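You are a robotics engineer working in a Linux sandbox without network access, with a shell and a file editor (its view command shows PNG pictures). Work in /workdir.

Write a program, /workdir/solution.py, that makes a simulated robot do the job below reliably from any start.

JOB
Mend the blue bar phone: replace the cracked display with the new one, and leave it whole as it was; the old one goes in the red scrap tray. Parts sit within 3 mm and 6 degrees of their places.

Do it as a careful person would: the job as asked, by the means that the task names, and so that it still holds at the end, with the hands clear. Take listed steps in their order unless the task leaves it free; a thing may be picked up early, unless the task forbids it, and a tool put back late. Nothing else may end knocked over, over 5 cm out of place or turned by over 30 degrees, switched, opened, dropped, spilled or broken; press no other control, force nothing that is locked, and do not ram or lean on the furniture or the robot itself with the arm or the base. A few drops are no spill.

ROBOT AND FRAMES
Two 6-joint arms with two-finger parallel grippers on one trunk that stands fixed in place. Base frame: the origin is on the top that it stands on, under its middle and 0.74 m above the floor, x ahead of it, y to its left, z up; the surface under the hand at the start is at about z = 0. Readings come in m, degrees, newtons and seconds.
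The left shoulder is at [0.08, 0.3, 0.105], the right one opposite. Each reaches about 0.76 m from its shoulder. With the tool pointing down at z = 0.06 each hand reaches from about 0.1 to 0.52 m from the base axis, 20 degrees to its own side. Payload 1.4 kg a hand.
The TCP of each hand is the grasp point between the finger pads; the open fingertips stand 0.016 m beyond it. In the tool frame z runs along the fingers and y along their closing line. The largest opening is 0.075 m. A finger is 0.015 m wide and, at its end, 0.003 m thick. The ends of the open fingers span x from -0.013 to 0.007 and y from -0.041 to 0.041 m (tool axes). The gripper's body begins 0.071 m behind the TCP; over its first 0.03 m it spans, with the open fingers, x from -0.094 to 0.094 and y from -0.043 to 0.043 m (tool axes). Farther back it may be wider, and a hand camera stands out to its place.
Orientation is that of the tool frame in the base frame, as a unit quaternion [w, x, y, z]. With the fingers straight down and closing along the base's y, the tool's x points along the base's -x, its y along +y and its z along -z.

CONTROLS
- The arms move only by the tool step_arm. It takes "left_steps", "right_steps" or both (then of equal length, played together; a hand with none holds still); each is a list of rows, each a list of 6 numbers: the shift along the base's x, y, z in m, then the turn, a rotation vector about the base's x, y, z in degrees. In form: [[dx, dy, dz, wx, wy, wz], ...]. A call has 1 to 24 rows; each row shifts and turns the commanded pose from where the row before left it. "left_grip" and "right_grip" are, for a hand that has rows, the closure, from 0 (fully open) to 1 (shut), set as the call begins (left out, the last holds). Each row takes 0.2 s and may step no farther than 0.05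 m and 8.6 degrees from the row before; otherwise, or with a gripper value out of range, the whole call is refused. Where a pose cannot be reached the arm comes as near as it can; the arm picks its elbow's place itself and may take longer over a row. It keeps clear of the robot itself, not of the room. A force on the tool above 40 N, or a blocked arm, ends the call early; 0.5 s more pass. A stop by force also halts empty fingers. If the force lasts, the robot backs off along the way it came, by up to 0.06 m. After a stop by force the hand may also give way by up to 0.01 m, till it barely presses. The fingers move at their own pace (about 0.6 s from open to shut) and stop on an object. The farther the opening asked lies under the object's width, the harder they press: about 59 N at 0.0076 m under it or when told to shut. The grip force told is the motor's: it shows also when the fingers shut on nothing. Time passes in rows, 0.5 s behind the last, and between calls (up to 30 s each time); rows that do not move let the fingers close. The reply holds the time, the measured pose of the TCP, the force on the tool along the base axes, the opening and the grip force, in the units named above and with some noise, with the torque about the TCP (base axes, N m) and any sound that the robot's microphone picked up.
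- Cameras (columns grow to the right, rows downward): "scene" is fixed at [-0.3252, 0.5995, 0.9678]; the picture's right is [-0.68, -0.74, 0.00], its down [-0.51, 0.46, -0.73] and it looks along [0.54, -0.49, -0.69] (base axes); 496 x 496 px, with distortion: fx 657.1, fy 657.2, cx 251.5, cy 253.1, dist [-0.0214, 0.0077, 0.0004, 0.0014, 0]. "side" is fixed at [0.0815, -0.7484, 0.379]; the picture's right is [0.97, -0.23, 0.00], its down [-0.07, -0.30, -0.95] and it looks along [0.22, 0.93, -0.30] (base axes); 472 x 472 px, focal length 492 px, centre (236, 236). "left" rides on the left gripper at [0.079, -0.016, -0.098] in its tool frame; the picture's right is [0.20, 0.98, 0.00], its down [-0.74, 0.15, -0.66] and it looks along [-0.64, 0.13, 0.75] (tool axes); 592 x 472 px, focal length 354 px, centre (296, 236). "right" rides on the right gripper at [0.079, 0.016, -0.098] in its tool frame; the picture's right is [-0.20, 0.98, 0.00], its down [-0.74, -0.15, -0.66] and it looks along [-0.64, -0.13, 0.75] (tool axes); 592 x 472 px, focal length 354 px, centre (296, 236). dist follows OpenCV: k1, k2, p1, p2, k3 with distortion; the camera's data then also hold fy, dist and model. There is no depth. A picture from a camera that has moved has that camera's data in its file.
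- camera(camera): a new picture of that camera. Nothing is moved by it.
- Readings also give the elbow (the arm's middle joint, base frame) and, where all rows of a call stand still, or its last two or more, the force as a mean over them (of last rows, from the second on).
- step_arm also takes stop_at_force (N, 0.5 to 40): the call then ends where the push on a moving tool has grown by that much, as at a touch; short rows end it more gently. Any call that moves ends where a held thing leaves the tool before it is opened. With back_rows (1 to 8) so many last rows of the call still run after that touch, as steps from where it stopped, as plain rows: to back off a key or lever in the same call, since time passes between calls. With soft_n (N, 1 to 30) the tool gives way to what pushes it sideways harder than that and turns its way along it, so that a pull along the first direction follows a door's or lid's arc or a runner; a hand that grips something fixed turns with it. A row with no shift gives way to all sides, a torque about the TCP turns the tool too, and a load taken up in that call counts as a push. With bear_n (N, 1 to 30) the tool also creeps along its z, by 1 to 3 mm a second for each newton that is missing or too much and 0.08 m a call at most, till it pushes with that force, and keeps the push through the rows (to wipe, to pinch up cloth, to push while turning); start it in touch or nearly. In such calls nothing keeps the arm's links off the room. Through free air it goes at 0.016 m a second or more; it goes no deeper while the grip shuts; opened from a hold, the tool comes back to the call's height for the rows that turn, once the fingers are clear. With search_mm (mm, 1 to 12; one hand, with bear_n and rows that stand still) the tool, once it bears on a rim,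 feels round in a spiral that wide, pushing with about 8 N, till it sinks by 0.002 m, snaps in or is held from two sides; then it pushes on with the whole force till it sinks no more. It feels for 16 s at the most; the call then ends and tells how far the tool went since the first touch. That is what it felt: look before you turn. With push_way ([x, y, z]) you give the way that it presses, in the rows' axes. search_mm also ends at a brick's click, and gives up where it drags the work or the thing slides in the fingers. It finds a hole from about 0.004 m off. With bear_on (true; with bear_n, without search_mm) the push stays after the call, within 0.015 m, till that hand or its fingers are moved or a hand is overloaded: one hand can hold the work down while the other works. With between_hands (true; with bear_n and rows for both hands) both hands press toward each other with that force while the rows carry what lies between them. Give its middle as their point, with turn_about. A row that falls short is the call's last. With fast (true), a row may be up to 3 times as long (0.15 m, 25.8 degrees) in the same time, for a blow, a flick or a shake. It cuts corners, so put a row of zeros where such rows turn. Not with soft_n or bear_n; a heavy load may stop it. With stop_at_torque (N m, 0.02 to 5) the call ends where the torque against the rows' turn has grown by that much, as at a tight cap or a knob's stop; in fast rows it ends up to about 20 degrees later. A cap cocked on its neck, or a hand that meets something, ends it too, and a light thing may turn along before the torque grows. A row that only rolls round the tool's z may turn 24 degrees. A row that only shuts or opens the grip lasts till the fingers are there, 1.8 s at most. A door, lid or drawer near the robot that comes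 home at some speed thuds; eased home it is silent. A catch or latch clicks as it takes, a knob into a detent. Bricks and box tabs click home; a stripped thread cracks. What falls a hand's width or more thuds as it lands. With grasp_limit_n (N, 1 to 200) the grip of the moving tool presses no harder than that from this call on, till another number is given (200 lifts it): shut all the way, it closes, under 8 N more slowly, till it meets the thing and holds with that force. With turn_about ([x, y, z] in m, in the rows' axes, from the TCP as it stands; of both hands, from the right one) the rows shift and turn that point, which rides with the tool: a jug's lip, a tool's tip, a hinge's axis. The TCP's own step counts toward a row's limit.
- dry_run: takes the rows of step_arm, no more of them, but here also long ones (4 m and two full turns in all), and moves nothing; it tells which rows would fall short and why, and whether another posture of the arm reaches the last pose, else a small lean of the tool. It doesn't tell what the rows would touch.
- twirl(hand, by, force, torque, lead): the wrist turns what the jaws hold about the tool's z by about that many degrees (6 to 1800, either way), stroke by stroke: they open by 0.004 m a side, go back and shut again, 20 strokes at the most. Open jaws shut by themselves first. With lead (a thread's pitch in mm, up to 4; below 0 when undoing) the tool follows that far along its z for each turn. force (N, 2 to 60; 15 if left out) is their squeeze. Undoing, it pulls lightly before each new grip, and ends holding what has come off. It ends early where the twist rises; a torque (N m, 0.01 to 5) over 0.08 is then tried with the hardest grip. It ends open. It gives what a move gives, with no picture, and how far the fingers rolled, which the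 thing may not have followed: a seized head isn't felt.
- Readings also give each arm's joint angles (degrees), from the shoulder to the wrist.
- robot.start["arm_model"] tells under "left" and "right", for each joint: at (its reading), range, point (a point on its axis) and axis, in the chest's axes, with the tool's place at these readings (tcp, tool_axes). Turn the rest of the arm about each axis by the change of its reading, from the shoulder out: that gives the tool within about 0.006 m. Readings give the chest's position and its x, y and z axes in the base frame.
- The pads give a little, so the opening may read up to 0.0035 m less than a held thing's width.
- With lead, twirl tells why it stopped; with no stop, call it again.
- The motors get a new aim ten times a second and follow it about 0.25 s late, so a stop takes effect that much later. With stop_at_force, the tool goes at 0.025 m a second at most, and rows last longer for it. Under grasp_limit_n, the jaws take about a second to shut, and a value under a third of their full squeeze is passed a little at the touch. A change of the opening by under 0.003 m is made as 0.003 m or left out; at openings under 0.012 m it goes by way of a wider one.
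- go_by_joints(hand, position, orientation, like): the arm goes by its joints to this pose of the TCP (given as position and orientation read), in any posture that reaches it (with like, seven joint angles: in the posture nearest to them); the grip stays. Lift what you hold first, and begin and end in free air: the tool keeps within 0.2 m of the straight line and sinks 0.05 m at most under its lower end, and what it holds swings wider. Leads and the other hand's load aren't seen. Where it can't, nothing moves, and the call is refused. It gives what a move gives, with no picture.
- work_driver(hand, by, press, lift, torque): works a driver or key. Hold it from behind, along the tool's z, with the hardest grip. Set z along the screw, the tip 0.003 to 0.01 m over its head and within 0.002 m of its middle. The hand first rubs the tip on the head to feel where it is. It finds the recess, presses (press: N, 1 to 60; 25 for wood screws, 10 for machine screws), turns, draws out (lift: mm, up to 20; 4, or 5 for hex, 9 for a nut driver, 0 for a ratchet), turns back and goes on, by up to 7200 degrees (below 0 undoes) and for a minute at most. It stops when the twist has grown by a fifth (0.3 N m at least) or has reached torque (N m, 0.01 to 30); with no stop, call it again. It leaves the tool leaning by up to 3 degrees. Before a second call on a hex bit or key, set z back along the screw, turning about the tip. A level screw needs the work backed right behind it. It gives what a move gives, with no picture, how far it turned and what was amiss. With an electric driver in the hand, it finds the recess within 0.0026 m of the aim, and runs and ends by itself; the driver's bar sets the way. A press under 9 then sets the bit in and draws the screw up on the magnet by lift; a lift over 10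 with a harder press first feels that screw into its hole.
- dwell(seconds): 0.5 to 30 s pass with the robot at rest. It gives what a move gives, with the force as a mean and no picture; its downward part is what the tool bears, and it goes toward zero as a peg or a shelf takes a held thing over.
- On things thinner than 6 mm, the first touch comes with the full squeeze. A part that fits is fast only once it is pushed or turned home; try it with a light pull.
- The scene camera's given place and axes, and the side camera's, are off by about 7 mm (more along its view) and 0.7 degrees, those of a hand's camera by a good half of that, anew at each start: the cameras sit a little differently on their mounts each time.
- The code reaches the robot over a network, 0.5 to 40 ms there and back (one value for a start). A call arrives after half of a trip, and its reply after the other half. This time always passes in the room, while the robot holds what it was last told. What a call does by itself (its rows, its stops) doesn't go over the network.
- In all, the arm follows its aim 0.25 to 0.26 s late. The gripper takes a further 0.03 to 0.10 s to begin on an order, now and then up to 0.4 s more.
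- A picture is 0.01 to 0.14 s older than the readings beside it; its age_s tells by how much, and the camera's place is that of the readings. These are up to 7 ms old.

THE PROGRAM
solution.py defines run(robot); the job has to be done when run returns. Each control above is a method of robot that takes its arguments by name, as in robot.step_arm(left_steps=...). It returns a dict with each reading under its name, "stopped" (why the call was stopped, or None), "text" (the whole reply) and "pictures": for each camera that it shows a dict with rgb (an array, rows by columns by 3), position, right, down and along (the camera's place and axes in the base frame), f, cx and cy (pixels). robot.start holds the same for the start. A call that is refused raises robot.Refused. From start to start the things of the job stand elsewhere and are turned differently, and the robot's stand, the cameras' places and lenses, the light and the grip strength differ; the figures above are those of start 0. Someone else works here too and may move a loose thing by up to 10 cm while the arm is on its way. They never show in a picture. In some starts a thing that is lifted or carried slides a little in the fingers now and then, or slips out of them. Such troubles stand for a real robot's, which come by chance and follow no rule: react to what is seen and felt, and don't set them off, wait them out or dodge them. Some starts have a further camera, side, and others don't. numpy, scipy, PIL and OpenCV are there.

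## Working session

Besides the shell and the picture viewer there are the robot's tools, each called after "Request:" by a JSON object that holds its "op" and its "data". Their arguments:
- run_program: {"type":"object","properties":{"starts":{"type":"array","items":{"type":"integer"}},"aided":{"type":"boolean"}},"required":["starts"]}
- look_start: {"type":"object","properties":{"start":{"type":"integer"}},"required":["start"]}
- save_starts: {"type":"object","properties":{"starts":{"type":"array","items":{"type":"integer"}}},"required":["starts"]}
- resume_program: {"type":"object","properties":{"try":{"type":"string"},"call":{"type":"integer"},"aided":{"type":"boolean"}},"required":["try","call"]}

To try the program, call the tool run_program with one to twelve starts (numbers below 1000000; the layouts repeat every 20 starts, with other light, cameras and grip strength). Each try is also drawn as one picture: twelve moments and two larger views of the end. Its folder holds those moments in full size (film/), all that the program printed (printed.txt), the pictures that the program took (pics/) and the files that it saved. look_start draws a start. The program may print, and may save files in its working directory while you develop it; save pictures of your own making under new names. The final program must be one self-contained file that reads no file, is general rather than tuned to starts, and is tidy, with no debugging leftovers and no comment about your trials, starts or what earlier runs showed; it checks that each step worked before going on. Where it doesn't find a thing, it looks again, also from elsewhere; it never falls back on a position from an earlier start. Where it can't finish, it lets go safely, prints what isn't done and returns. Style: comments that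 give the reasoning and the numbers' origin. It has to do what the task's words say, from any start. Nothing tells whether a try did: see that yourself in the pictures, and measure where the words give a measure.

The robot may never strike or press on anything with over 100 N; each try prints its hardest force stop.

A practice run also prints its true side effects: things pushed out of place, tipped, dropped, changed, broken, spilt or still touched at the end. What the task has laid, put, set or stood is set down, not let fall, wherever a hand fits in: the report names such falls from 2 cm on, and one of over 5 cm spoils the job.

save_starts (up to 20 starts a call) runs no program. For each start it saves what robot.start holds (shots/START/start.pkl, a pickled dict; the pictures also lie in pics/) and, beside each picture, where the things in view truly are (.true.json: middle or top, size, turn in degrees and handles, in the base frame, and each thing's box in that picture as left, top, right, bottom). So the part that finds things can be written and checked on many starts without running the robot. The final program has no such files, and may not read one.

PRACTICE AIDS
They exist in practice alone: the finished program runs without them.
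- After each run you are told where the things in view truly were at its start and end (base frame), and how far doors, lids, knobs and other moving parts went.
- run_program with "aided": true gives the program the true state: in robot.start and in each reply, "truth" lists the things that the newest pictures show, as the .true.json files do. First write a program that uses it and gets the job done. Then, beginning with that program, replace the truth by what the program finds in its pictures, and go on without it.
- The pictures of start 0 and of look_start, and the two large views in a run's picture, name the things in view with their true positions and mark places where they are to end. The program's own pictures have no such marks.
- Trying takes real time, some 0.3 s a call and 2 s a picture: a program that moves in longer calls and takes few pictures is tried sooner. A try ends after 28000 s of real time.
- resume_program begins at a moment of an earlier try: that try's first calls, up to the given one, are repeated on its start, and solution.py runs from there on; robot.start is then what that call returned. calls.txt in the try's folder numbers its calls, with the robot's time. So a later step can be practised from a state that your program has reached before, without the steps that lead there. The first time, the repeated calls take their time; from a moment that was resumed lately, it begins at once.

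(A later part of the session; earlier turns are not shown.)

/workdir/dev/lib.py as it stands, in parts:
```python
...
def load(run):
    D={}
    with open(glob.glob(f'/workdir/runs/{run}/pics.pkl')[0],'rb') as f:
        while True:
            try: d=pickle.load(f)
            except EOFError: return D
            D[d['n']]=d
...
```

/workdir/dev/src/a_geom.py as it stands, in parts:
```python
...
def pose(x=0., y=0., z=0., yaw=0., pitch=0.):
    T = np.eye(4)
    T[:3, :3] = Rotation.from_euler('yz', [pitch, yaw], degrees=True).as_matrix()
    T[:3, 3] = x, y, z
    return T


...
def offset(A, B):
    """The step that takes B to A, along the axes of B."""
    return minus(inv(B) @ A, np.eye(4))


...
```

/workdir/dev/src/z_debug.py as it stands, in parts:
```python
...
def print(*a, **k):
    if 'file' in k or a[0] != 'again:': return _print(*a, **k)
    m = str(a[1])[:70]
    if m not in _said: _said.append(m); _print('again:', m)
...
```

View /tmp/m.png

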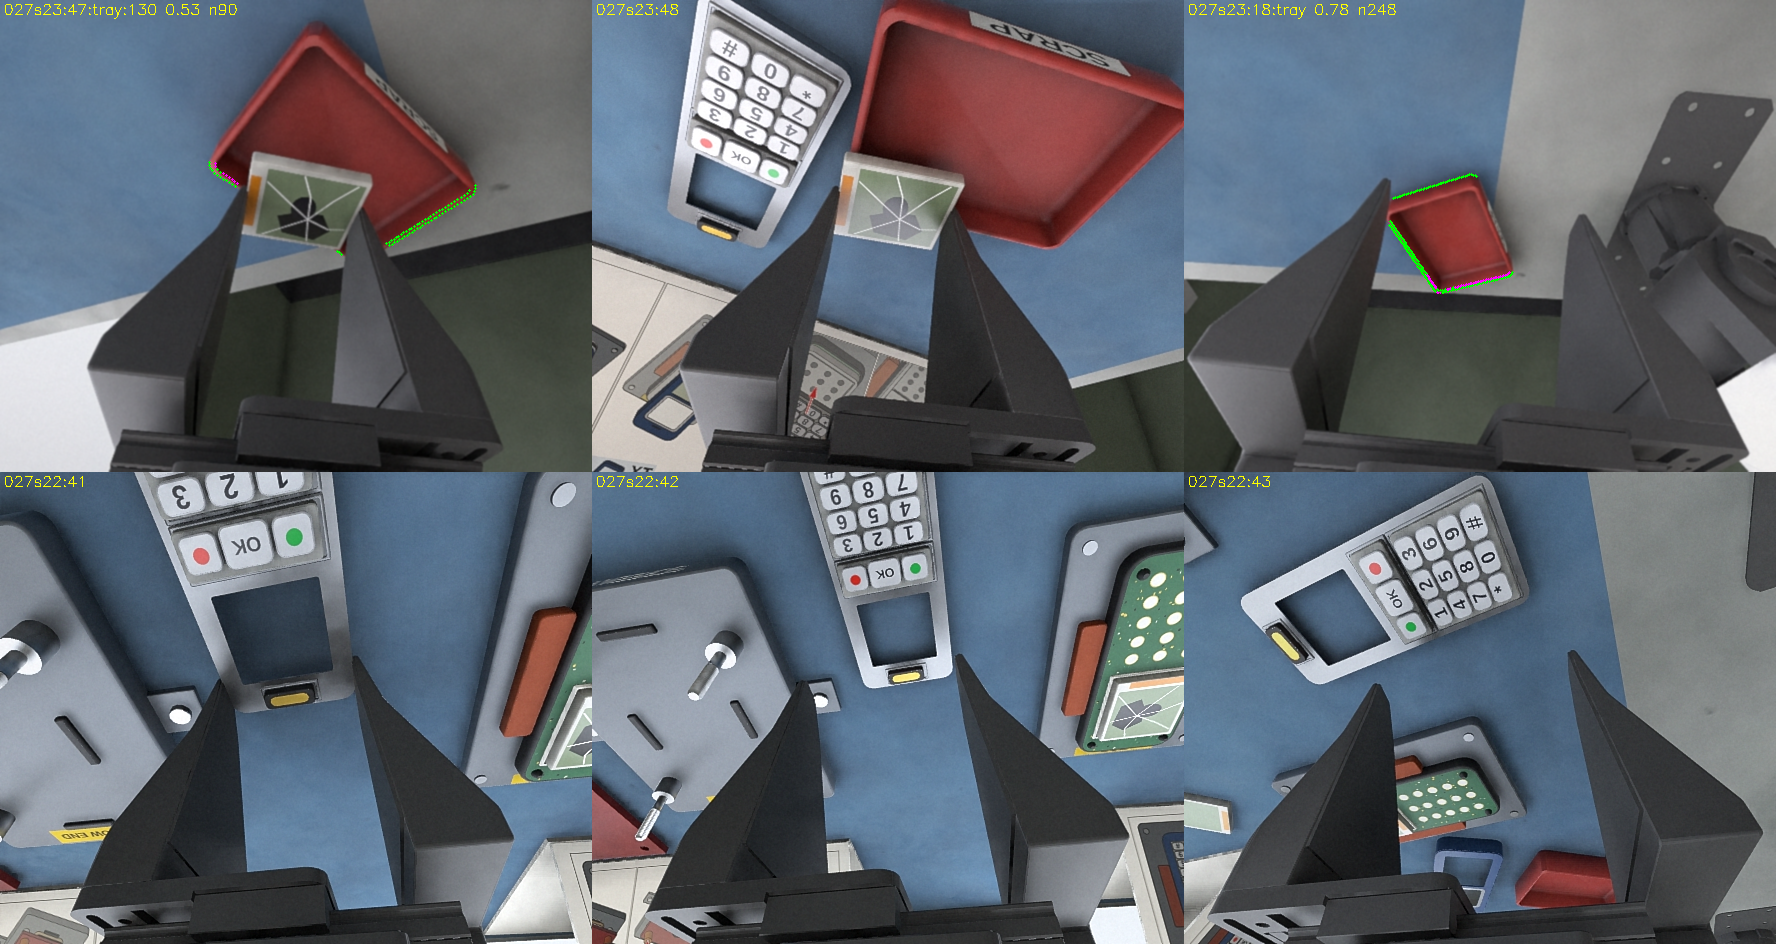

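```bash
cd /workdir/runs; F='reaches\|route str\|would fall\|nudge\|relax\|see frame\|settle'; grep -v "$F" 027_start18/log.txt | awk '$1>=174 && $1<=330' | cut -c1-165 | head -50; cd ../dev; cat > /tmp/tp.py <<'E'
exec(open('/workdir/dev/lib.py').read())
D=load('027_start19'); last=None
for n in D:
    T=D[n]['truth']
    if 'earpiece' not in T: continue
    a,b=T['earpiece'],T['steel inner frame']; A,B=(pose(*np.multiply(t['centre'],1e3),t['yaw']+90) for t in (a,b)); r=offset(A,B)[[0,1,2,5]]
    if last is None or abs(r-last).max()>1.6: print(n,r,a['tilt'],b['tilt'],B[:3,3])
    last=r
E
python3 /tmp/tp.py; grep -v "$F" ../runs/027_start19/log.txt | awk '$1>=195 && $1<=460' | grep -v "see phone" | cut -c1-150 | grep -v "^.\{13\} *#.*in hand" | head -90
```

```text
 174   307 check  keypad
 174   307 MISHAP the keypad is not where it was
 174   307 inspect  keypad (176 -259 6.5 y-3 t0.0) 140.0 3.0
 178   317    grip [75.0] -> 74.9 at (162 -181 135.2 y-80 t0.3)
 179   317    #43 see keypad ok 0.90/0.87/41 (175 -260 8.1 y-2 t2.1) derr [0.0 0.0 -0.0 0.0 -0.0 0.0] true(180 -260 6 y-1 t0)
 179   317    #43 see keypad ok 0.90/0.81/25 (175 -260 8.2 y-2 t2.1) derr [-0.0 0.0 -0.0 0.0 0.0 -0.0] true(180 -260 6 y-1 t0)
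 179   317 check  call key strip
 184   332    #44 see call ke ok 0.99/0.00/1 (203 -259 6.5 y-3 t0.4) derr [0.0 0.0 0.2 0.0 -0.0 -0.0] true(210 -261 6 y-1 t0)
 184   332    misfit call ke [0.55 0.13] [0.08 0.53 -0.00 -0.22 0.35 0.19] TRUE rel [-0.0 0.8 1.0] tilt 0 z [0.006, 0.013]
 184   332    judge call key strip frame TRUE rel [-0.0 0.8 1.0] tilt 0 z [0.006, 0.013]
 184   332 check  earpiece
 187   335    #45 see earpiec ok 1.00/0.00/1 (261 -258 6.5 y-1 t0.5) derr [-0.0 -0.0 -0.2 -0.0 0.0 -0.0] true(268 -262 6 y0 t0)
 187   335    misfit earpiec [0.41 0.10] [0.15 0.22 0.00 0.55 -0.02 1.49] TRUE rel [-0.1 1.8 2.0] tilt 0 z [0.006, 0.011]
 187   335    judge earpiece frame TRUE rel [-0.1 1.8 2.0] tilt 0 z [0.006, 0.011]
 196   335    plan right grasp(5 0 18.7 y0 t20.0) -> frame (173 -254 6.5 y-3 t0.0)
 196   335 pick  right keypad (5 0 18.7 y0 t20.0)
 198   343    grip [55.8] -> 55.9 at (199 -264 78.7 y-3 t20.1)
 199   343    #46 see keypad ok 1.00/0.36/2 (174 -253 6.2 y-3 t2.9) derr [-0.0 0.0 0.0 -0.0 0.0 0.0] true(180 -260 6 y-1 t0)
 199   343    #46 see keypad ok 1.00/0.00/1 (174 -253 6.0 y-3 t3.0) derr [-0.0 -0.0 0.0 -0.0 0.0 -0.0] true(180 -260 6 y-1 t0)
 201   346    grip [51.8] -> 52.1 at (179 -256 37.3 y-3 t19.6)
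 202   346    #47 see keypad ok 0.99/0.35/2 (176 -256 6.3 y-2 t1.7) derr [0.0 0.0 -0.0 0.0 -0.0 0.0] true(180 -260 6 y-1 t0)
 202   346    #47 see keypad ok 0.99/0.00/1 (176 -256 6.3 y-2 t1.7) derr [-0.0 0.0 -0.0 0.0 0.0 -0.0] true(180 -260 6 y-1 t0)
 206   350    #48 see keypad ok 0.99/0.00/1 (176 -258 6.2 y-3 t1.5) derr [-0.0 0.0 -0.0 0.0 -0.0 0.0] true(180 -260 6 y-1 t0)
 206   350    #48 see keypad ok 0.99/0.00/1 (176 -258 6.2 y-3 t1.5) derr [0.0 -0.0 -0.0 -0.0 -0.0 0.0] true(180 -260 6 y-1 t0)
 207   353    grip [0.0 15.0] -> 50.4 at (181 -258 25.0 y-2 t19.6)
 208   355    grip [51.8] -> 50.4 at (181 -258 25.0 y-2 t19.6)
 208   355 MISHAP the fingers missed the keypad
 213   355    plan right grasp(5 0 19.2 y0 t20.0) -> frame (176 -258 6.5 y-3 t0.0)
 213   355 pick  right keypad (5 0 19.2 y0 t20.0)
 214   358    grip [60.4] -> 60.5 at (181 -258 25.0 y-2 t19.6)
 216   361    grip [55.8] -> 55.4 at (200 -260 77.9 y-3 t19.7)
 217   361    #49 see keypad ok 1.00/0.00/1 (175 -258 5.9 y-2 t1.5) derr [0.0 0.0 0.0 0.0 -0.0 -0.0] true(181 -261 6 y-1 t0)
 217   361    #49 see keypad ok 0.99/0.00/1 (175 -258 5.9 y-2 t1.6) derr [-0.0 0.0 0.0 0.0 0.0 0.0] true(181 -261 6 y-1 t0)
 219   365    grip [51.8] -> 51.4 at (180 -260 37.5 y-3 t19.7)
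 220   365    #50 see keypad ok 0.99/0.00/1 (175 -259 6.2 y-2 t1.1) derr [-0.0 0.0 -0.0 0.0 0.0 -0.0] true(181 -261 6 y-1 t0)
 220   365    #50 see keypad ok 0.99/0.00/1 (175 -259 6.2 y-2 t1.1) derr [0.0 0.0 -0.0 0.0 -0.0 0.0] true(181 -261 6 y-1 t0)
 224   368    #51 see keypad ok 1.00/0.00/1 (175 -259 6.3 y-2 t0.8) derr [0.0 0.0 0.0 -0.0 -0.0 0.0] true(180 -261 6 y-1 t0)
 224   368    #51 see keypad ok 1.00/0.00/1 (175 -259 6.3 y-2 t0.8) derr [0.0 0.0 -0.0 0.0 -0.0 0.0] true(180 -261 6 y-1 t0)
 225   370    grip [0.0 15.0] -> 44.2 at (180 -260 26.6 y-2 t19.5)
 226   372    grip [51.8] -> 52.3 at (180 -260 26.6 y-2 t19.5)
 226   372 MISHAP the fingers missed the keypad
 231   372    plan right grasp(5 0 19.7 y0 t20.0) -> frame (175 -259 6.5 y-2 t0.0)
 231   372 pick  right keypad (5 0 19.7 y0 t20.0)
 233   376    grip [55.8] -> 56.2 at (199 -260 78.1 y-2 t20.1)
 234   376    #52 see keypad ok 1.00/0.00/1 (175 -259 6.2 y-2 t2.5) derr [-0.0 -0.0 -0.0 -0.0 0.0 -0.0] true(181 -262 6 y-1 t0)
 234   376    #52 see keypad ok 1.00/0.00/1 (175 -259 6.2 y-2 t2.6) derr [-0.0 -0.0 -0.0 -0.0 0.0 -0.0] true(181 -262 6 y-1 t0)
 236   379    grip [51.8] -> 52.3 at (181 -261 37.7 y-2 t18.6)
 237   379    #53 see keypad ok 1.00/0.00/1 (176 -260 5.7 y-2 t0.7) derr [-0.0 0.0 0.0 0.0 -0.0 0.0] true(181 -262 6 y-1 t0)
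 237   379    #53 see keypad ok 1.00/0.00/1 (176 -260 5.7 y-2 t0.7) derr [0.0 0.0 0.0 0.0 -0.0 0.0] true(181 -262 6 y-1 t0)
 241   382    #54 see keypad ok 1.00/0.00/1 (176 -260 5.9 y-2 t0.8) derr [0.0 -0.0 0.0 -0.0 -0.0 -0.0] true(181 -262 6 y-1 t0)
6 [52.  0.  5.  0.] 0 0 [256. -80.  20.]
29 [51.   3.2  6.  -0. ] 21 21 [249. -41.  16.]
36 [51.2  0.4  6.   0. ] 2 2 [221.  35.  18.]
74 [51.8 -4.6  6.  -2. ] 4 0 [221.  35.  11.]
75 [51. -3.  7. -1.] 8 4 [248. -83.  36.]
78 [51. -4.  5. -1.] 4 0 [256. -80.  20.]
 195   343    plan left grasp(0 0 19.0 y-90 t0.0) -> tray (295 220 4.0 y83 t0.0)
 195   343 pick  left cracked display (0 0 19.0 y-90 t0.0)
 195   343 park  right
 202   374    grip [57.9] -> 58.1 at (265 -60 91.0 y-93 t0.3)
 205   380    grip [53.9] -> 54.0 at (279 -86 48.0 y-93 t0.3)
 231   407    grip [0.0 22.0] -> 47.0 at (279 -86 33.3 y-93 t0.2)
 232   408    grip [53.9] -> 54.0 at (279 -86 33.3 y-93 t0.2)
 232   408 MISHAP the fingers missed the cracked display
 234   408    plan left grasp(-0 0 19.5 y0 t0.0) -> tray (295 220 4.0 y-7 t0.0)
 234   408 pick  left cracked display (-0 0 19.5 y0 t0.0)
 237   419    grip [53.6] -> 54.0 at (264 -60 90.9 y-3 t0.4)
 240   424    grip [49.6] -> 50.0 at (279 -85 50.3 y-3 t0.3)
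 253   438    grip [0.0 22.0] -> 38.9 at (279 -87 36.6 y-3 t0.1)
 256   439    plan left grasp(-0 -0 20.2 y1 t0.6) -> tray (295 220 4.0 y-7 t0.0)
 256   439 lay  left cracked display tray (295 220 4.0 y-7 t0.0)
 256   439    skim [23 23 24 24 25 24 24 25 25 25 22 22 23 23 23 24 24 24 17 18 19 33 33 34 34 34 34 34 35 35 35 35 35]
 259   448    #51 see tray ok 0.98/0.00/2 (280 220 0.0 y84 t0.0) derr [-1.5 -1.9 3.3 -1.6 1.1 0.1] true(276 221 0 y-3 t0)
 265   454    touch_down lag 4.8 f [-1.8 0.7 4.1] miss [0.1 -0.3 0.8 -0.0 0.1 0.0]
 267   456    grip [47.9] -> 48.1 at (280 219 24.5 y-6 t0.7)
 270   459    #52 see tray ok 0.95/0.00/2 (285 217 0.0 y84 t0.0) derr [2.2 0.1 -1.1 -0.1 -1.7 0.1] true(276 221 0 y-3 t0)
 270   459    #52 see cracked ok 0.98/0.43/2 (282 219 4.0 y-6 t0.0) derr [-1.3 0.1 -0.8 -0.0 1.1 0.0] true(277 223 4 y-3 t0)
 272   459    plan left grasp(-0 0 19.0 y0 t0.0) -> phone (280 -86 16.3 y-3 t0.0)
 272   459 pick  left new display (-0 0 19.0 y0 t0.0)
 276   473    grip [53.6] -> 54.0 at (244 117 73.7 y-162 t0.2)
 277   473    #53 see new dis ok 0.99/0.13/2 (263 89 0.0 y-161 t0.0) derr [0.3 0.4 -1.1 0.3 -0.2 0.0] true(263 101 0 y-158 t0)
 279   477    grip [49.6] -> 50.0 at (263 90 29.0 y-161 t0.2)
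 280   477    #54 see new dis ok 0.98/0.00/1 (264 88 0.0 y-161 t0.0) derr [0.3 0.1 -0.7 0.1 -0.2 0.0] true(263 101 0 y-158 t0)
 286   482    #55 see new dis ok 0.98/0.00/1 (264 88 0.0 y-161 t0.0) derr [0.3 0.2 -0.6 0.1 -0.2 0.0] true(263 101 0 y-158 t0)
 287   485    grip [0.0 22.0] -> 39.2 at (264 87 18.4 y-161 t0.1)
 290   486    plan left grasp(-1 -0 18.3 y1 t0.3) -> phone (280 -86 16.3 y-3 t0.0)
 290   486 insert  left new display
 290   486    skim [13 13 20 21 21 21 21 21 21 21 21 21 21 21 21 21 21 22 22 22 22 25 26 26 26 26 26 26 26 27 27 27 27 27 27 27 27 27 27]
 309   516    touch_down lag 4.4 f [-1.7 0.7 0.9] miss [0.4 0.1 0.4 -0.2 0.0 0.1]
 310   516    misfit new dis [0.48 0.17] [0.07 -0.43 0.09 -0.14 0.08 0.13] TRUE rel [0.0 0.0 0.0] tilt 0 z [0.016, 0.022]
 312   521    grip [48.2] -> 48.3 at (279 -87 35.4 y-3 t0.2)
 315   523 check  new display
 316   523 park  left
 323   550    #61 see new dis ok 0.86/0.86/25 (280 -87 19.0 y-4 t2.6) derr [-0.0 0.0 0.0 0.0 0.0 0.0] true(280 -80 16 y0 t0)
 323   550    misfit new dis [1.66 4.04] [0.53 -1.50 2.72 -1.95 -1.69 -0.42] TRUE rel [0.0 0.0 0.0] tilt 0 z [0.016, 0.022]
 323   550    judge new display table TRUE rel [0.0 0.0 0.0] tilt 0 z [0.016, 0.022]
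 325   550    plan right grasp(-0 -0 19.0 y90 t0.0) -> phone (280 -86 16.3 y-3 t0.0)
 325   550 pick  right new display (-0 -0 19.0 y90 t0.0)
 327   555    grip [57.9] -> 58.1 at (256 -104 92.1 y86 t2.5)
 328   555    #62 see new dis ok 1.00/0.00/1 (280 -87 17.1 y-3 t0.5) derr [0.0 -0.0 0.0 0.0 -0.0 -0.0] true(280 -80 16 y0 t0)
 328   555    #62 see new dis ok 1.00/0.00/1 (280 -87 17.2 y-3 t0.5) derr [-0.0 -0.0 -0.0 -0.0 0.0 0.0] true(280 -80 16 y0 t0)
 330   558    grip [53.9] -> 54.0 at (279 -87 48.4 y87 t0.9)
 331   558    #63 see new dis ok 0.97/0.00/1 (280 -87 17.3 y-3 t0.4) derr [-0.0 0.0 -0.0 0.0 0.0 0.0] true(280 -80 16 y0 t0)
 331   558    #63 see new dis ok 0.97/0.00/1 (280 -87 17.3 y-3 t0.4) derr [-0.0 -0.0 -0.0 -0.0 0.0 0.0] true(280 -80 16 y0 t0)
 336   564    #64 see new dis ok 0.96/0.00/1 (280 -87 17.2 y-3 t0.3) derr [0.0 0.0 0.0 0.0 -0.0 -0.0] true(280 -80 16 y0 t0)
 336   564    #64 see new dis ok 0.96/0.00/1 (280 -87 17.2 y-3 t0.4) derr [-0.0 -0.0 -0.0 -0.0 0.0 -0.0] true(280 -80 16 y0 t0)
 337   568    grip [0.0 22.0] -> 43.2 at (280 -86 36.7 y87 t0.3)
 340   569    plan right grasp(0 0 19.4 y90 t0.6) -> phone (280 -86 16.3 y-3 t0.0)
 340   569 insert  right new display
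 340   569    skim [23 22]
 354   579    touch_down lag 5.5 f [0.4 0.7 1.9] miss [0.2 -0.6 0.5 0.0 -0.2 -0.2]
 355   579    misfit new dis [0.43 1.35] [-0.40 -0.40 1.16 0.51 -0.02 0.08] TRUE rel [0.0 0.0 0.0] tilt 0 z [0.016, 0.022]
 357   585    grip [52.2] -> 52.1 at (279 -86 37.1 y87 t0.5)
 360   587 check  new display
 363   591    grip [75.0] -> 75.1 at (273 -51 66.9 y100 t0.5)
 364   591    #70 see new dis ok 0.89/0.82/25 (279 -86 16.7 y-4 t0.5) derr [-0.0 0.0 0.0 0.0 0.0 0.0] true(280 -80 16 y0 t0)
 364   591    misfit new dis [0.61 0.63] [-0.50 -0.07 0.43 -0.49 0.07 -0.32] TRUE rel [0.0 0.0 0.0] tilt 0 z [0.016, 0.022]
 364   591    judge new display phone TRUE rel [0.0 0.0 0.0] tilt 0 z [0.016, 0.022]
 366   591    plan right grasp(22 0 18.3 y0 t0.0) -> phone (256 -85 16.3 y-3 t0.0)
 366   591 pick  right frame (22 0 18.3 y0 t0.0)
 369   602    grip [65.3] -> 65.1 at (224 -5 74.9 y-9 t0.2)
 372   605    grip [61.4] -> 61.0 at (254 30 32.3 y-10 t0.3)
 379   613    grip [0.0 45.0] -> 50.2 at (251 31 19.7 y-10 t0.3)
 382   615    plan right grasp(23 1 19.0 y0 t3.2) -> phone (256 -85 16.3 y-3 t0.0)
 382   615 insert  right frame
 382   615    skim [8 8 8 16 22 25 30 30 31 31 31 31 31 31]
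 398   634    touch_down lag 5.0 f [-0.1 0.0 2.6] miss [-0.3 0.9 2.6 0.2 0.1 0.2]
 399   634    misfit frame [0.18 2.74] [0.15 -0.03 2.63 -0.09 0.07 0.06] TRUE rel [0.0 0.0 0.0] tilt 2 z [0.016, 0.028]
 405   643    !! None ['heard: snap']
 407   647    grip [59.2] -> 59.1 at (280 -84 35.3 y-3 t2.7)
 410   650    misfit frame [0.18 2.59] [0.04 0.07 0.55 1.69 1.24 0.08] TRUE rel [0.0 0.0 0.0] tilt 0 z [0.016, 0.024]
 410   650    judge frame phone TRUE rel [0.0 0.0 0.0] tilt 0 z [0.016, 0.024]
 412   650    plan right grasp(-0 0 20.5 y0 t0.0) -> phone (256 -85 16.1 y-3 t0.0)
 412   650 pick  right cover (-0 0 20.5 y0 t0.0)
 414   658    grip [70.1] -> 70.2 at (237 -207 76.2 y-4 t0.4)
 415   658    #79 see cover ok 0.97/0.00/1 (265 -192 0.0 y-3 t0.0) derr [-0.5 -0.7 1.3 -0.4 0.2 -0.0] true(263 -186 0 y0 t0)
 417   661    grip [66.1] -> 66.2 at (264 -192 39.1 y-4 t0.4)
 418   661    #80 see cover ok 0.98/0.00/1 (264 -190 0.0 y-3 t0.0) derr [0.2 -0.5 -0.5 -0.0 -0.1 -0.1] true(263 -186 0 y0 t0)
 425   666    #81 see cover ok 0.97/0.00/1 (264 -190 0.0 y-3 t0.0) derr [0.1 0.3 0.1 0.2 -0.1 0.0] true(263 -186 0 y0 t0)
 426   668    grip [0.0 45.0] -> 55.4 at (265 -190 20.2 y-3 t0.2)
 429   670    plan right grasp(1 0 20.0 y0 t0.2) -> phone (256 -85 16.1 y-3 t0.0)
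 429   670 insert  right cover
 429   670    skim [7 7 15 23 36 37 37 37 38 38 38]
 450   690    touch_down lag 4.2 f [-0.3 0.7 3.5] miss [0.2 -0.1 1.0 -0.0 0.1 0.1]
 451   690    misfit cover [0.46 1.80] [-0.20 0.07 1.68 -0.02 0.10 0.35] TRUE rel [0.0 0.0 0.0] tilt 1 z [0.017, 0.03]
 457   700    !! None ['heard: snap']
```

```bash
cd /workdir/dev; wc -l src/*; cat build.sh; cat src/a_geom.py src/b_models.py
```

```text
  119 src/a_geom.py
  115 src/b_models.py
  141 src/c_vision.py
  204 src/d_arm.py
  413 src/e_bench.py
  366 src/f_job.py
  125 src/z_debug.py
 1483 total
#!/bin/sh
cd /workdir/dev/src
cat a_geom.py b_models.py c_vision.py d_arm.py e_bench.py f_job.py > /workdir/solution.py
[ "$1" = debug ] && cat z_debug.py >> /workdir/solution.py
python3 -m py_compile /workdir/solution.py && wc -l /workdir/solution.py
"""Replace the cracked display of the blue bar phone.

The phone is a stack: rear housing (fast in its holder), display, steel frame (which carries the keys and the
earpiece) and front cover. So cover and frame are laid on the table, the cracked display goes into the scrap
tray, the new one into its seat, and frame and cover are pressed back on until they snap.

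The arms are soft and their readings are off by millimetres and degrees, while the parts fit to half a millimetre.
So every grasp and every fit is steered by the hand's own camera: edge models of the things are fitted to its
pictures, which tells where they are relative to the fingers and to each other.

Lengths are in mm, angles in degrees, forces in N. A pose is a 4 x 4 matrix, in the base frame unless said otherwise.
"""
import functools
import itertools
from collections import namedtuple
from dataclasses import dataclass

import cv2
import numpy as np
from numpy.linalg import inv, norm
from scipy import fft
from scipy.spatial.transform import Rotation


class Mishap(Exception):
    """A step went wrong, but may be tried again."""


class Failure(Exception):
    """The job cannot be finished."""


# ---------------------------------------------------------------- geometry

def pose(x=0., y=0., z=0., yaw=0., pitch=0.):
    T = np.eye(4)
    T[:3, :3] = Rotation.from_euler('yz', [pitch, yaw], degrees=True).as_matrix()
    T[:3, 3] = x, y, z
    return T


def plus(T, step):
    """T shifted by step[:3] and turned about its own origin by the rotation vector step[3:]."""
    X = T.copy()
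    X[:3, 3] += step[:3]
    X[:3, :3] = cv2.Rodrigues(np.radians(step[3:]))[0] @ T[:3, :3]
    return X


def minus(A, B):
    """The step that takes B to A."""
    return np.r_[A[:3, 3] - B[:3, 3], Rotation.from_matrix(A[:3, :3] @ B[:3, :3].T).as_rotvec(degrees=True)]


def twist(step):
    return plus(np.eye(4), step)


def offset(A, B):
    """The step that takes B to A, along the axes of B."""
    return minus(inv(B) @ A, np.eye(4))


def at_height(T, z):
    return pose(z=z - T[2, 3]) @ T


def apply(T, points):
    return np.asarray(points, float) @ T[:3, :3].T + T[:3, 3]


def unit(v):
    return v / (norm(v, axis=-1, keepdims=True) + 1e-12)


def wrap(angle):
    return (angle + 180) % 360 - 180


def bearing(v):
    return np.degrees(np.arctan2(v[1], v[0]))


def apart(A, B):
    """Distance of two poses as seen from above."""
    return norm(A[:2, 3] - B[:2, 3])


def grid(middle, cells, cell):
    """A level square of points round middle."""
    steps = (np.arange(cells) - cells // 2) * cell
    return middle + np.dstack([*np.meshgrid(steps, steps, indexing='ij'), np.zeros((cells, cells))])


def outside(box, points):
    """Signed distance from a rounded box (middle x, middle y, length, width, corner radius), seen from above."""
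    x, y, length, width, radius = box
    d = abs(points[..., :2] - [x, y]) - [length / 2 - radius, width / 2 - radius]
    return norm(np.maximum(d, 0), axis=-1) + np.minimum(d.max(-1), 0) - radius


def outside_solid(solid, points):
    """The same for a solid (box, bottom, top, holes...)."""
    return np.max([outside(solid[0], points)] + [-outside(hole, points) for hole in solid[3:]], axis=0)


def outline(box, spacing):
    """Points round a rounded box, and the outward normal at each."""
    x, y, length, width, radius = box
    a, b = length / 2 - radius, width / 2 - radius
    middles = lambda n: (np.arange(n) + .5) / max(n, 1)
    long, short = (2 * middles(round(2 * half / spacing)) - 1 for half in (a, b))
    arc = middles(max(1, round(np.pi / 2 * radius / spacing))) * np.pi / 2
    half = ([(a, b * t, 1, 0) for t in short] + [(a, b, np.cos(t), np.sin(t)) for t in arc]
            + [(a * t, b, 0, 1) for t in long] + [(-a, b, -np.sin(t), np.cos(t)) for t in arc])
    both = np.r_[half, np.negative(half)]
    return both[:, :2] + radius * both[:, 2:] + [x, y], both[:, 2:]


# ---------------------------------------------------------------- what the things look like

# How the inside of an outline differs from what lies round it, as weights on red, green and blue. Shiny things
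# and edges against an unknown ground may differ either way.
ANY, LIGHT, DARK = (0, 0, 0), (.33, .34, .33), (-.33, -.34, -.33)
RED, BLUE, GREEN, TINTED = (1, 0, -1), (-1, 0, 1), (-.5, 1, -.5), (-.5, 0, -.5)
# The foot of a wall shows only on the side that faces the camera; a top edge in one colour only on the far side.
ALL, NEAR, FAR = 0, 1, -1


class Model:
    """Edges (box, height, contrast, side) to look for, and solids (box, bottom, top, holes...) that hide things.

    Where edges alone could mislead, there are also patches (points, test of their colours) and a tint (test of each
    pixel) to search by. The origin lies under the middle of the thing, x points to the phone's display end.
    """

    def __init__(self, top, edges, solids, patches=(), tint=None, spacing=1.6):
        rows = []
        for box, z, contrast, side in edges:
            rows += [(*p, z, *n, 0, *contrast, side) for p, n in zip(*outline(box, spacing))]
        self.points, self.normals, self.contrast, side = np.split(np.array(rows, float), [3, 6, 9], axis=1)
        self.tangents, self.side = np.cross([0, 0, 1], self.normals), side[:, 0]
        self.top, self.solids, self.box, self.patches, self.tint = top, solids, solids[0][0], patches, tint
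        # The narrower a thing, the less a picture tells of its tilt and its distance, so these are left as they are.
        long, wide = np.minimum(np.divide(self.box[2:4], 35), 1) ** 2
        self.small = long < 1
        self.trust = np.array([1, 1, .01 if self.small else 1, wide, long, 1])
        self.face = np.c_[self.points, self.tangents][abs(self.points[:, 2] - top) < 2.5]   # alike from every side

    def hides(self, points, eye):
        """Which points lie behind this thing, or within a millimetre of its silhouette, as seen from eye."""
        hidden = np.zeros(len(points), bool)
        for box, bottom, top, *holes in self.solids:
            rise = np.linspace(bottom, top, 4)[:, None] - points[:, 2]
            crossings = points + (eye - points) * (rise / (eye[2] - points[:, 2]))[..., None]
            margin, above = np.clip(rise - 1, -.2, 1), rise > .3
            through = [((outside(hole, crossings) < -margin) | ~above).all(0) for hole in holes]
            hidden |= ((outside(box, crossings) < margin) & above).any(0) & ~np.any(through, axis=0)
        return hidden


def disc(x, y, diameter):
    return x, y, diameter, diameter, diameter / 2


def patch(box, z, spacing):
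    """Rows of points that fill a box."""
    points = grid(np.array([*box[:2], z]), int(max(box[2:4]) / spacing) | 1, spacing).reshape(-1, 3)
    return points[outside(box, points) < 0]


def is_red(rgb):
    """The tray's red is 1.5 to 2.4 times its green and blue; on the grey and blue bench that ratio is 1 at most."""
    return rgb[..., 0] > 1.25 * rgb[..., 1:].max(-1)


def is_yellow(rgb):
    return rgb[..., :2].min(-1) > 1.3 * rgb[..., 2]


def roughness(rgb):
    """The share of abrupt changes along rows of points: over 0.38 on cracked glass, under 0.14 on whole glass."""
    return np.mean(abs(np.diff(np.log(rgb[:, 1].clip(0) + 10), 2)) > .12)


# All sizes were measured by triangulation, from hand-camera pictures of the parts taken from many sides.
PLATE, HOUSING = (0, 0, 149, 99.65, 5.9), (0, 0, 126, 55.7, 10.1)
RAILS = [(0, y, 59.9, 11.1, 2.7) for y in (-34.8, 34.8)]
RIM_OUT, RIM_IN = (24, 0, 47.4, 43.75, 1), (24, 0, 44.9, 41, .5)      # the low white rim round the display's seat
HOLDER = Model(
    8.5,
    [(PLATE, 7.6, ANY, ALL), (HOUSING, 8.8, DARK, NEAR), ((0, 0, 122.8, 52.6, 8.6), 16.3, GREEN, ALL),
     (RIM_OUT, 17.6, LIGHT, FAR), (RIM_IN, 17.6, DARK, NEAR)]
    + [(disc(x, y, 5.9), 9.2, LIGHT, ALL) for x in (-66.2, 66.2) for y in (-42.2, 42.2)]
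    + [(rail, z, RED, side) for rail in RAILS for z, side in ((13.2, FAR), (8.6, NEAR))]
    + [(disc(-50.2 + 10.41 * i, y, 6.1), 16.2, LIGHT, ALL) for i in range(5) for y in (-13.6, 0, 13.6)],
    [(PLATE, 0, 7.6), (HOUSING, 8, 16.2)] + [(rail, 8, 13.2) for rail in RAILS])

PANEL = (0, 0, 43.9, 39.6, .5)
GLASS, STRIP = (2.3, 0, 35.9, 36.1, .5), (-19.35, 0, 3.5, 27.1, .5)   # the orange strip marks the keypad end
WHOLE, CRACKED = (Model(5.3, [(PANEL, 5.3, LIGHT, ALL), (GLASS, 5.3, TINTED, ALL), (STRIP, 5.3, RED, ALL)],
                        [(PANEL, 0, 5.3)], [(patch((2.3, 0, 30, 30, 0), 5.3, 2), test)])
                  for test in (lambda rgb: roughness(rgb) < .3, lambda rgb: roughness(rgb) > .17))

STEEL, WINDOW = (0, 0, 118.6, 51.35, 6.3), (25.6, 0, 35.5, 35.7, 1)
FRAME = Model(6.35, [(STEEL, 6.35, ANY, ALL), (STEEL, 0, ANY, NEAR), (WINDOW, 6.35, ANY, NEAR)],
              [(STEEL, 0, 6.35, WINDOW)])

MAT = (0, 0, 37.7, 41.8, 2)
KEYPAD = Model(6.4, [((-12.48 + 9.03 * i, y, 7.68, 11.71, 2.55), 6.4, LIGHT, FAR)
                     for i in range(4) for y in (-13.08, 0, 13.08)] + [(MAT, .5, ANY, NEAR)],
               [(MAT, 0, 4.4), ((1, 0, 35, 38, 2), 4.4, 6.4)])
BAND = (0, 0, 14.7, 41.8, 2)
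CALL_KEYS = Model(6.4, [((-1, y, 10.6, 10.7, 2.55), 6.4, LIGHT, FAR) for y in (-13.57, 13.57)]
                  + [((-1, 0, 11.7, 13.65, 2.55), 6.4, LIGHT, FAR), (disc(-.6, -13.6, 4.46), 6.4, RED, ALL),
                     (disc(-.6, 13.6, 4.46), 6.4, GREEN, ALL), (BAND, 4.5, ANY, FAR), (BAND, .5, ANY, NEAR)],
                  [(BAND, 0, 4.4), ((-1, 0, 12, 38, 2), 4.4, 6.4)])
BLOCK = (0, 0, 8.1, 19.8, 2)
EARPIECE = Model(4.5, [(BLOCK, .5, DARK, NEAR), ((0, 0, 5.2, 15.5, 2.1), 4.5, RED, ALL)], [(BLOCK, 0, 3.3)],
                 [(patch((0, 0, 3, 13, 0), 4.5, 1), lambda rgb: is_yellow(rgb).mean() > .5)], is_yellow, 1)

SHELL, KEY_WINDOW, LENS = (0, 0, 126, 56.1, 10.7), (-26.9, 0, 53.7, 39.3, 3), (25.96, 0, 37.9, 38, 3.3)
COVER = Model(12.4, [(SHELL, 12.4, ANY, FAR), (SHELL, 0, BLUE, NEAR), ((25.96, 0, 44.5, 44.6, 5.5), 12.7, RED, ALL),
               (LENS, 12.7, DARK, ALL), (KEY_WINDOW, 12.4, RED, NEAR)], [(SHELL, 0, 12.4, KEY_WINDOW, LENS)])

BIN, BIN_IN = (0, 0, 100, 75, 6), (0, 0, 95, 70, 3.5)
TRAY = Model(20, [(BIN, 20, RED, FAR), (BIN_IN, 20, DARK, FAR), (BIN, 0, RED, NEAR)],
             [(BIN, 0, 20, BIN_IN), (BIN, 0, 4)],
             [(patch((0, 0, 85, 60, 0), 4, 5), lambda rgb: is_red(rgb).mean() > .6),
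              # The other job's pressure plate is as red, but larger.
              (np.insert(outline((0, 0, 116, 91, 14), 4)[0], 2, 0, axis=1), lambda rgb: is_red(rgb).mean() < .2)],
             is_red)
```

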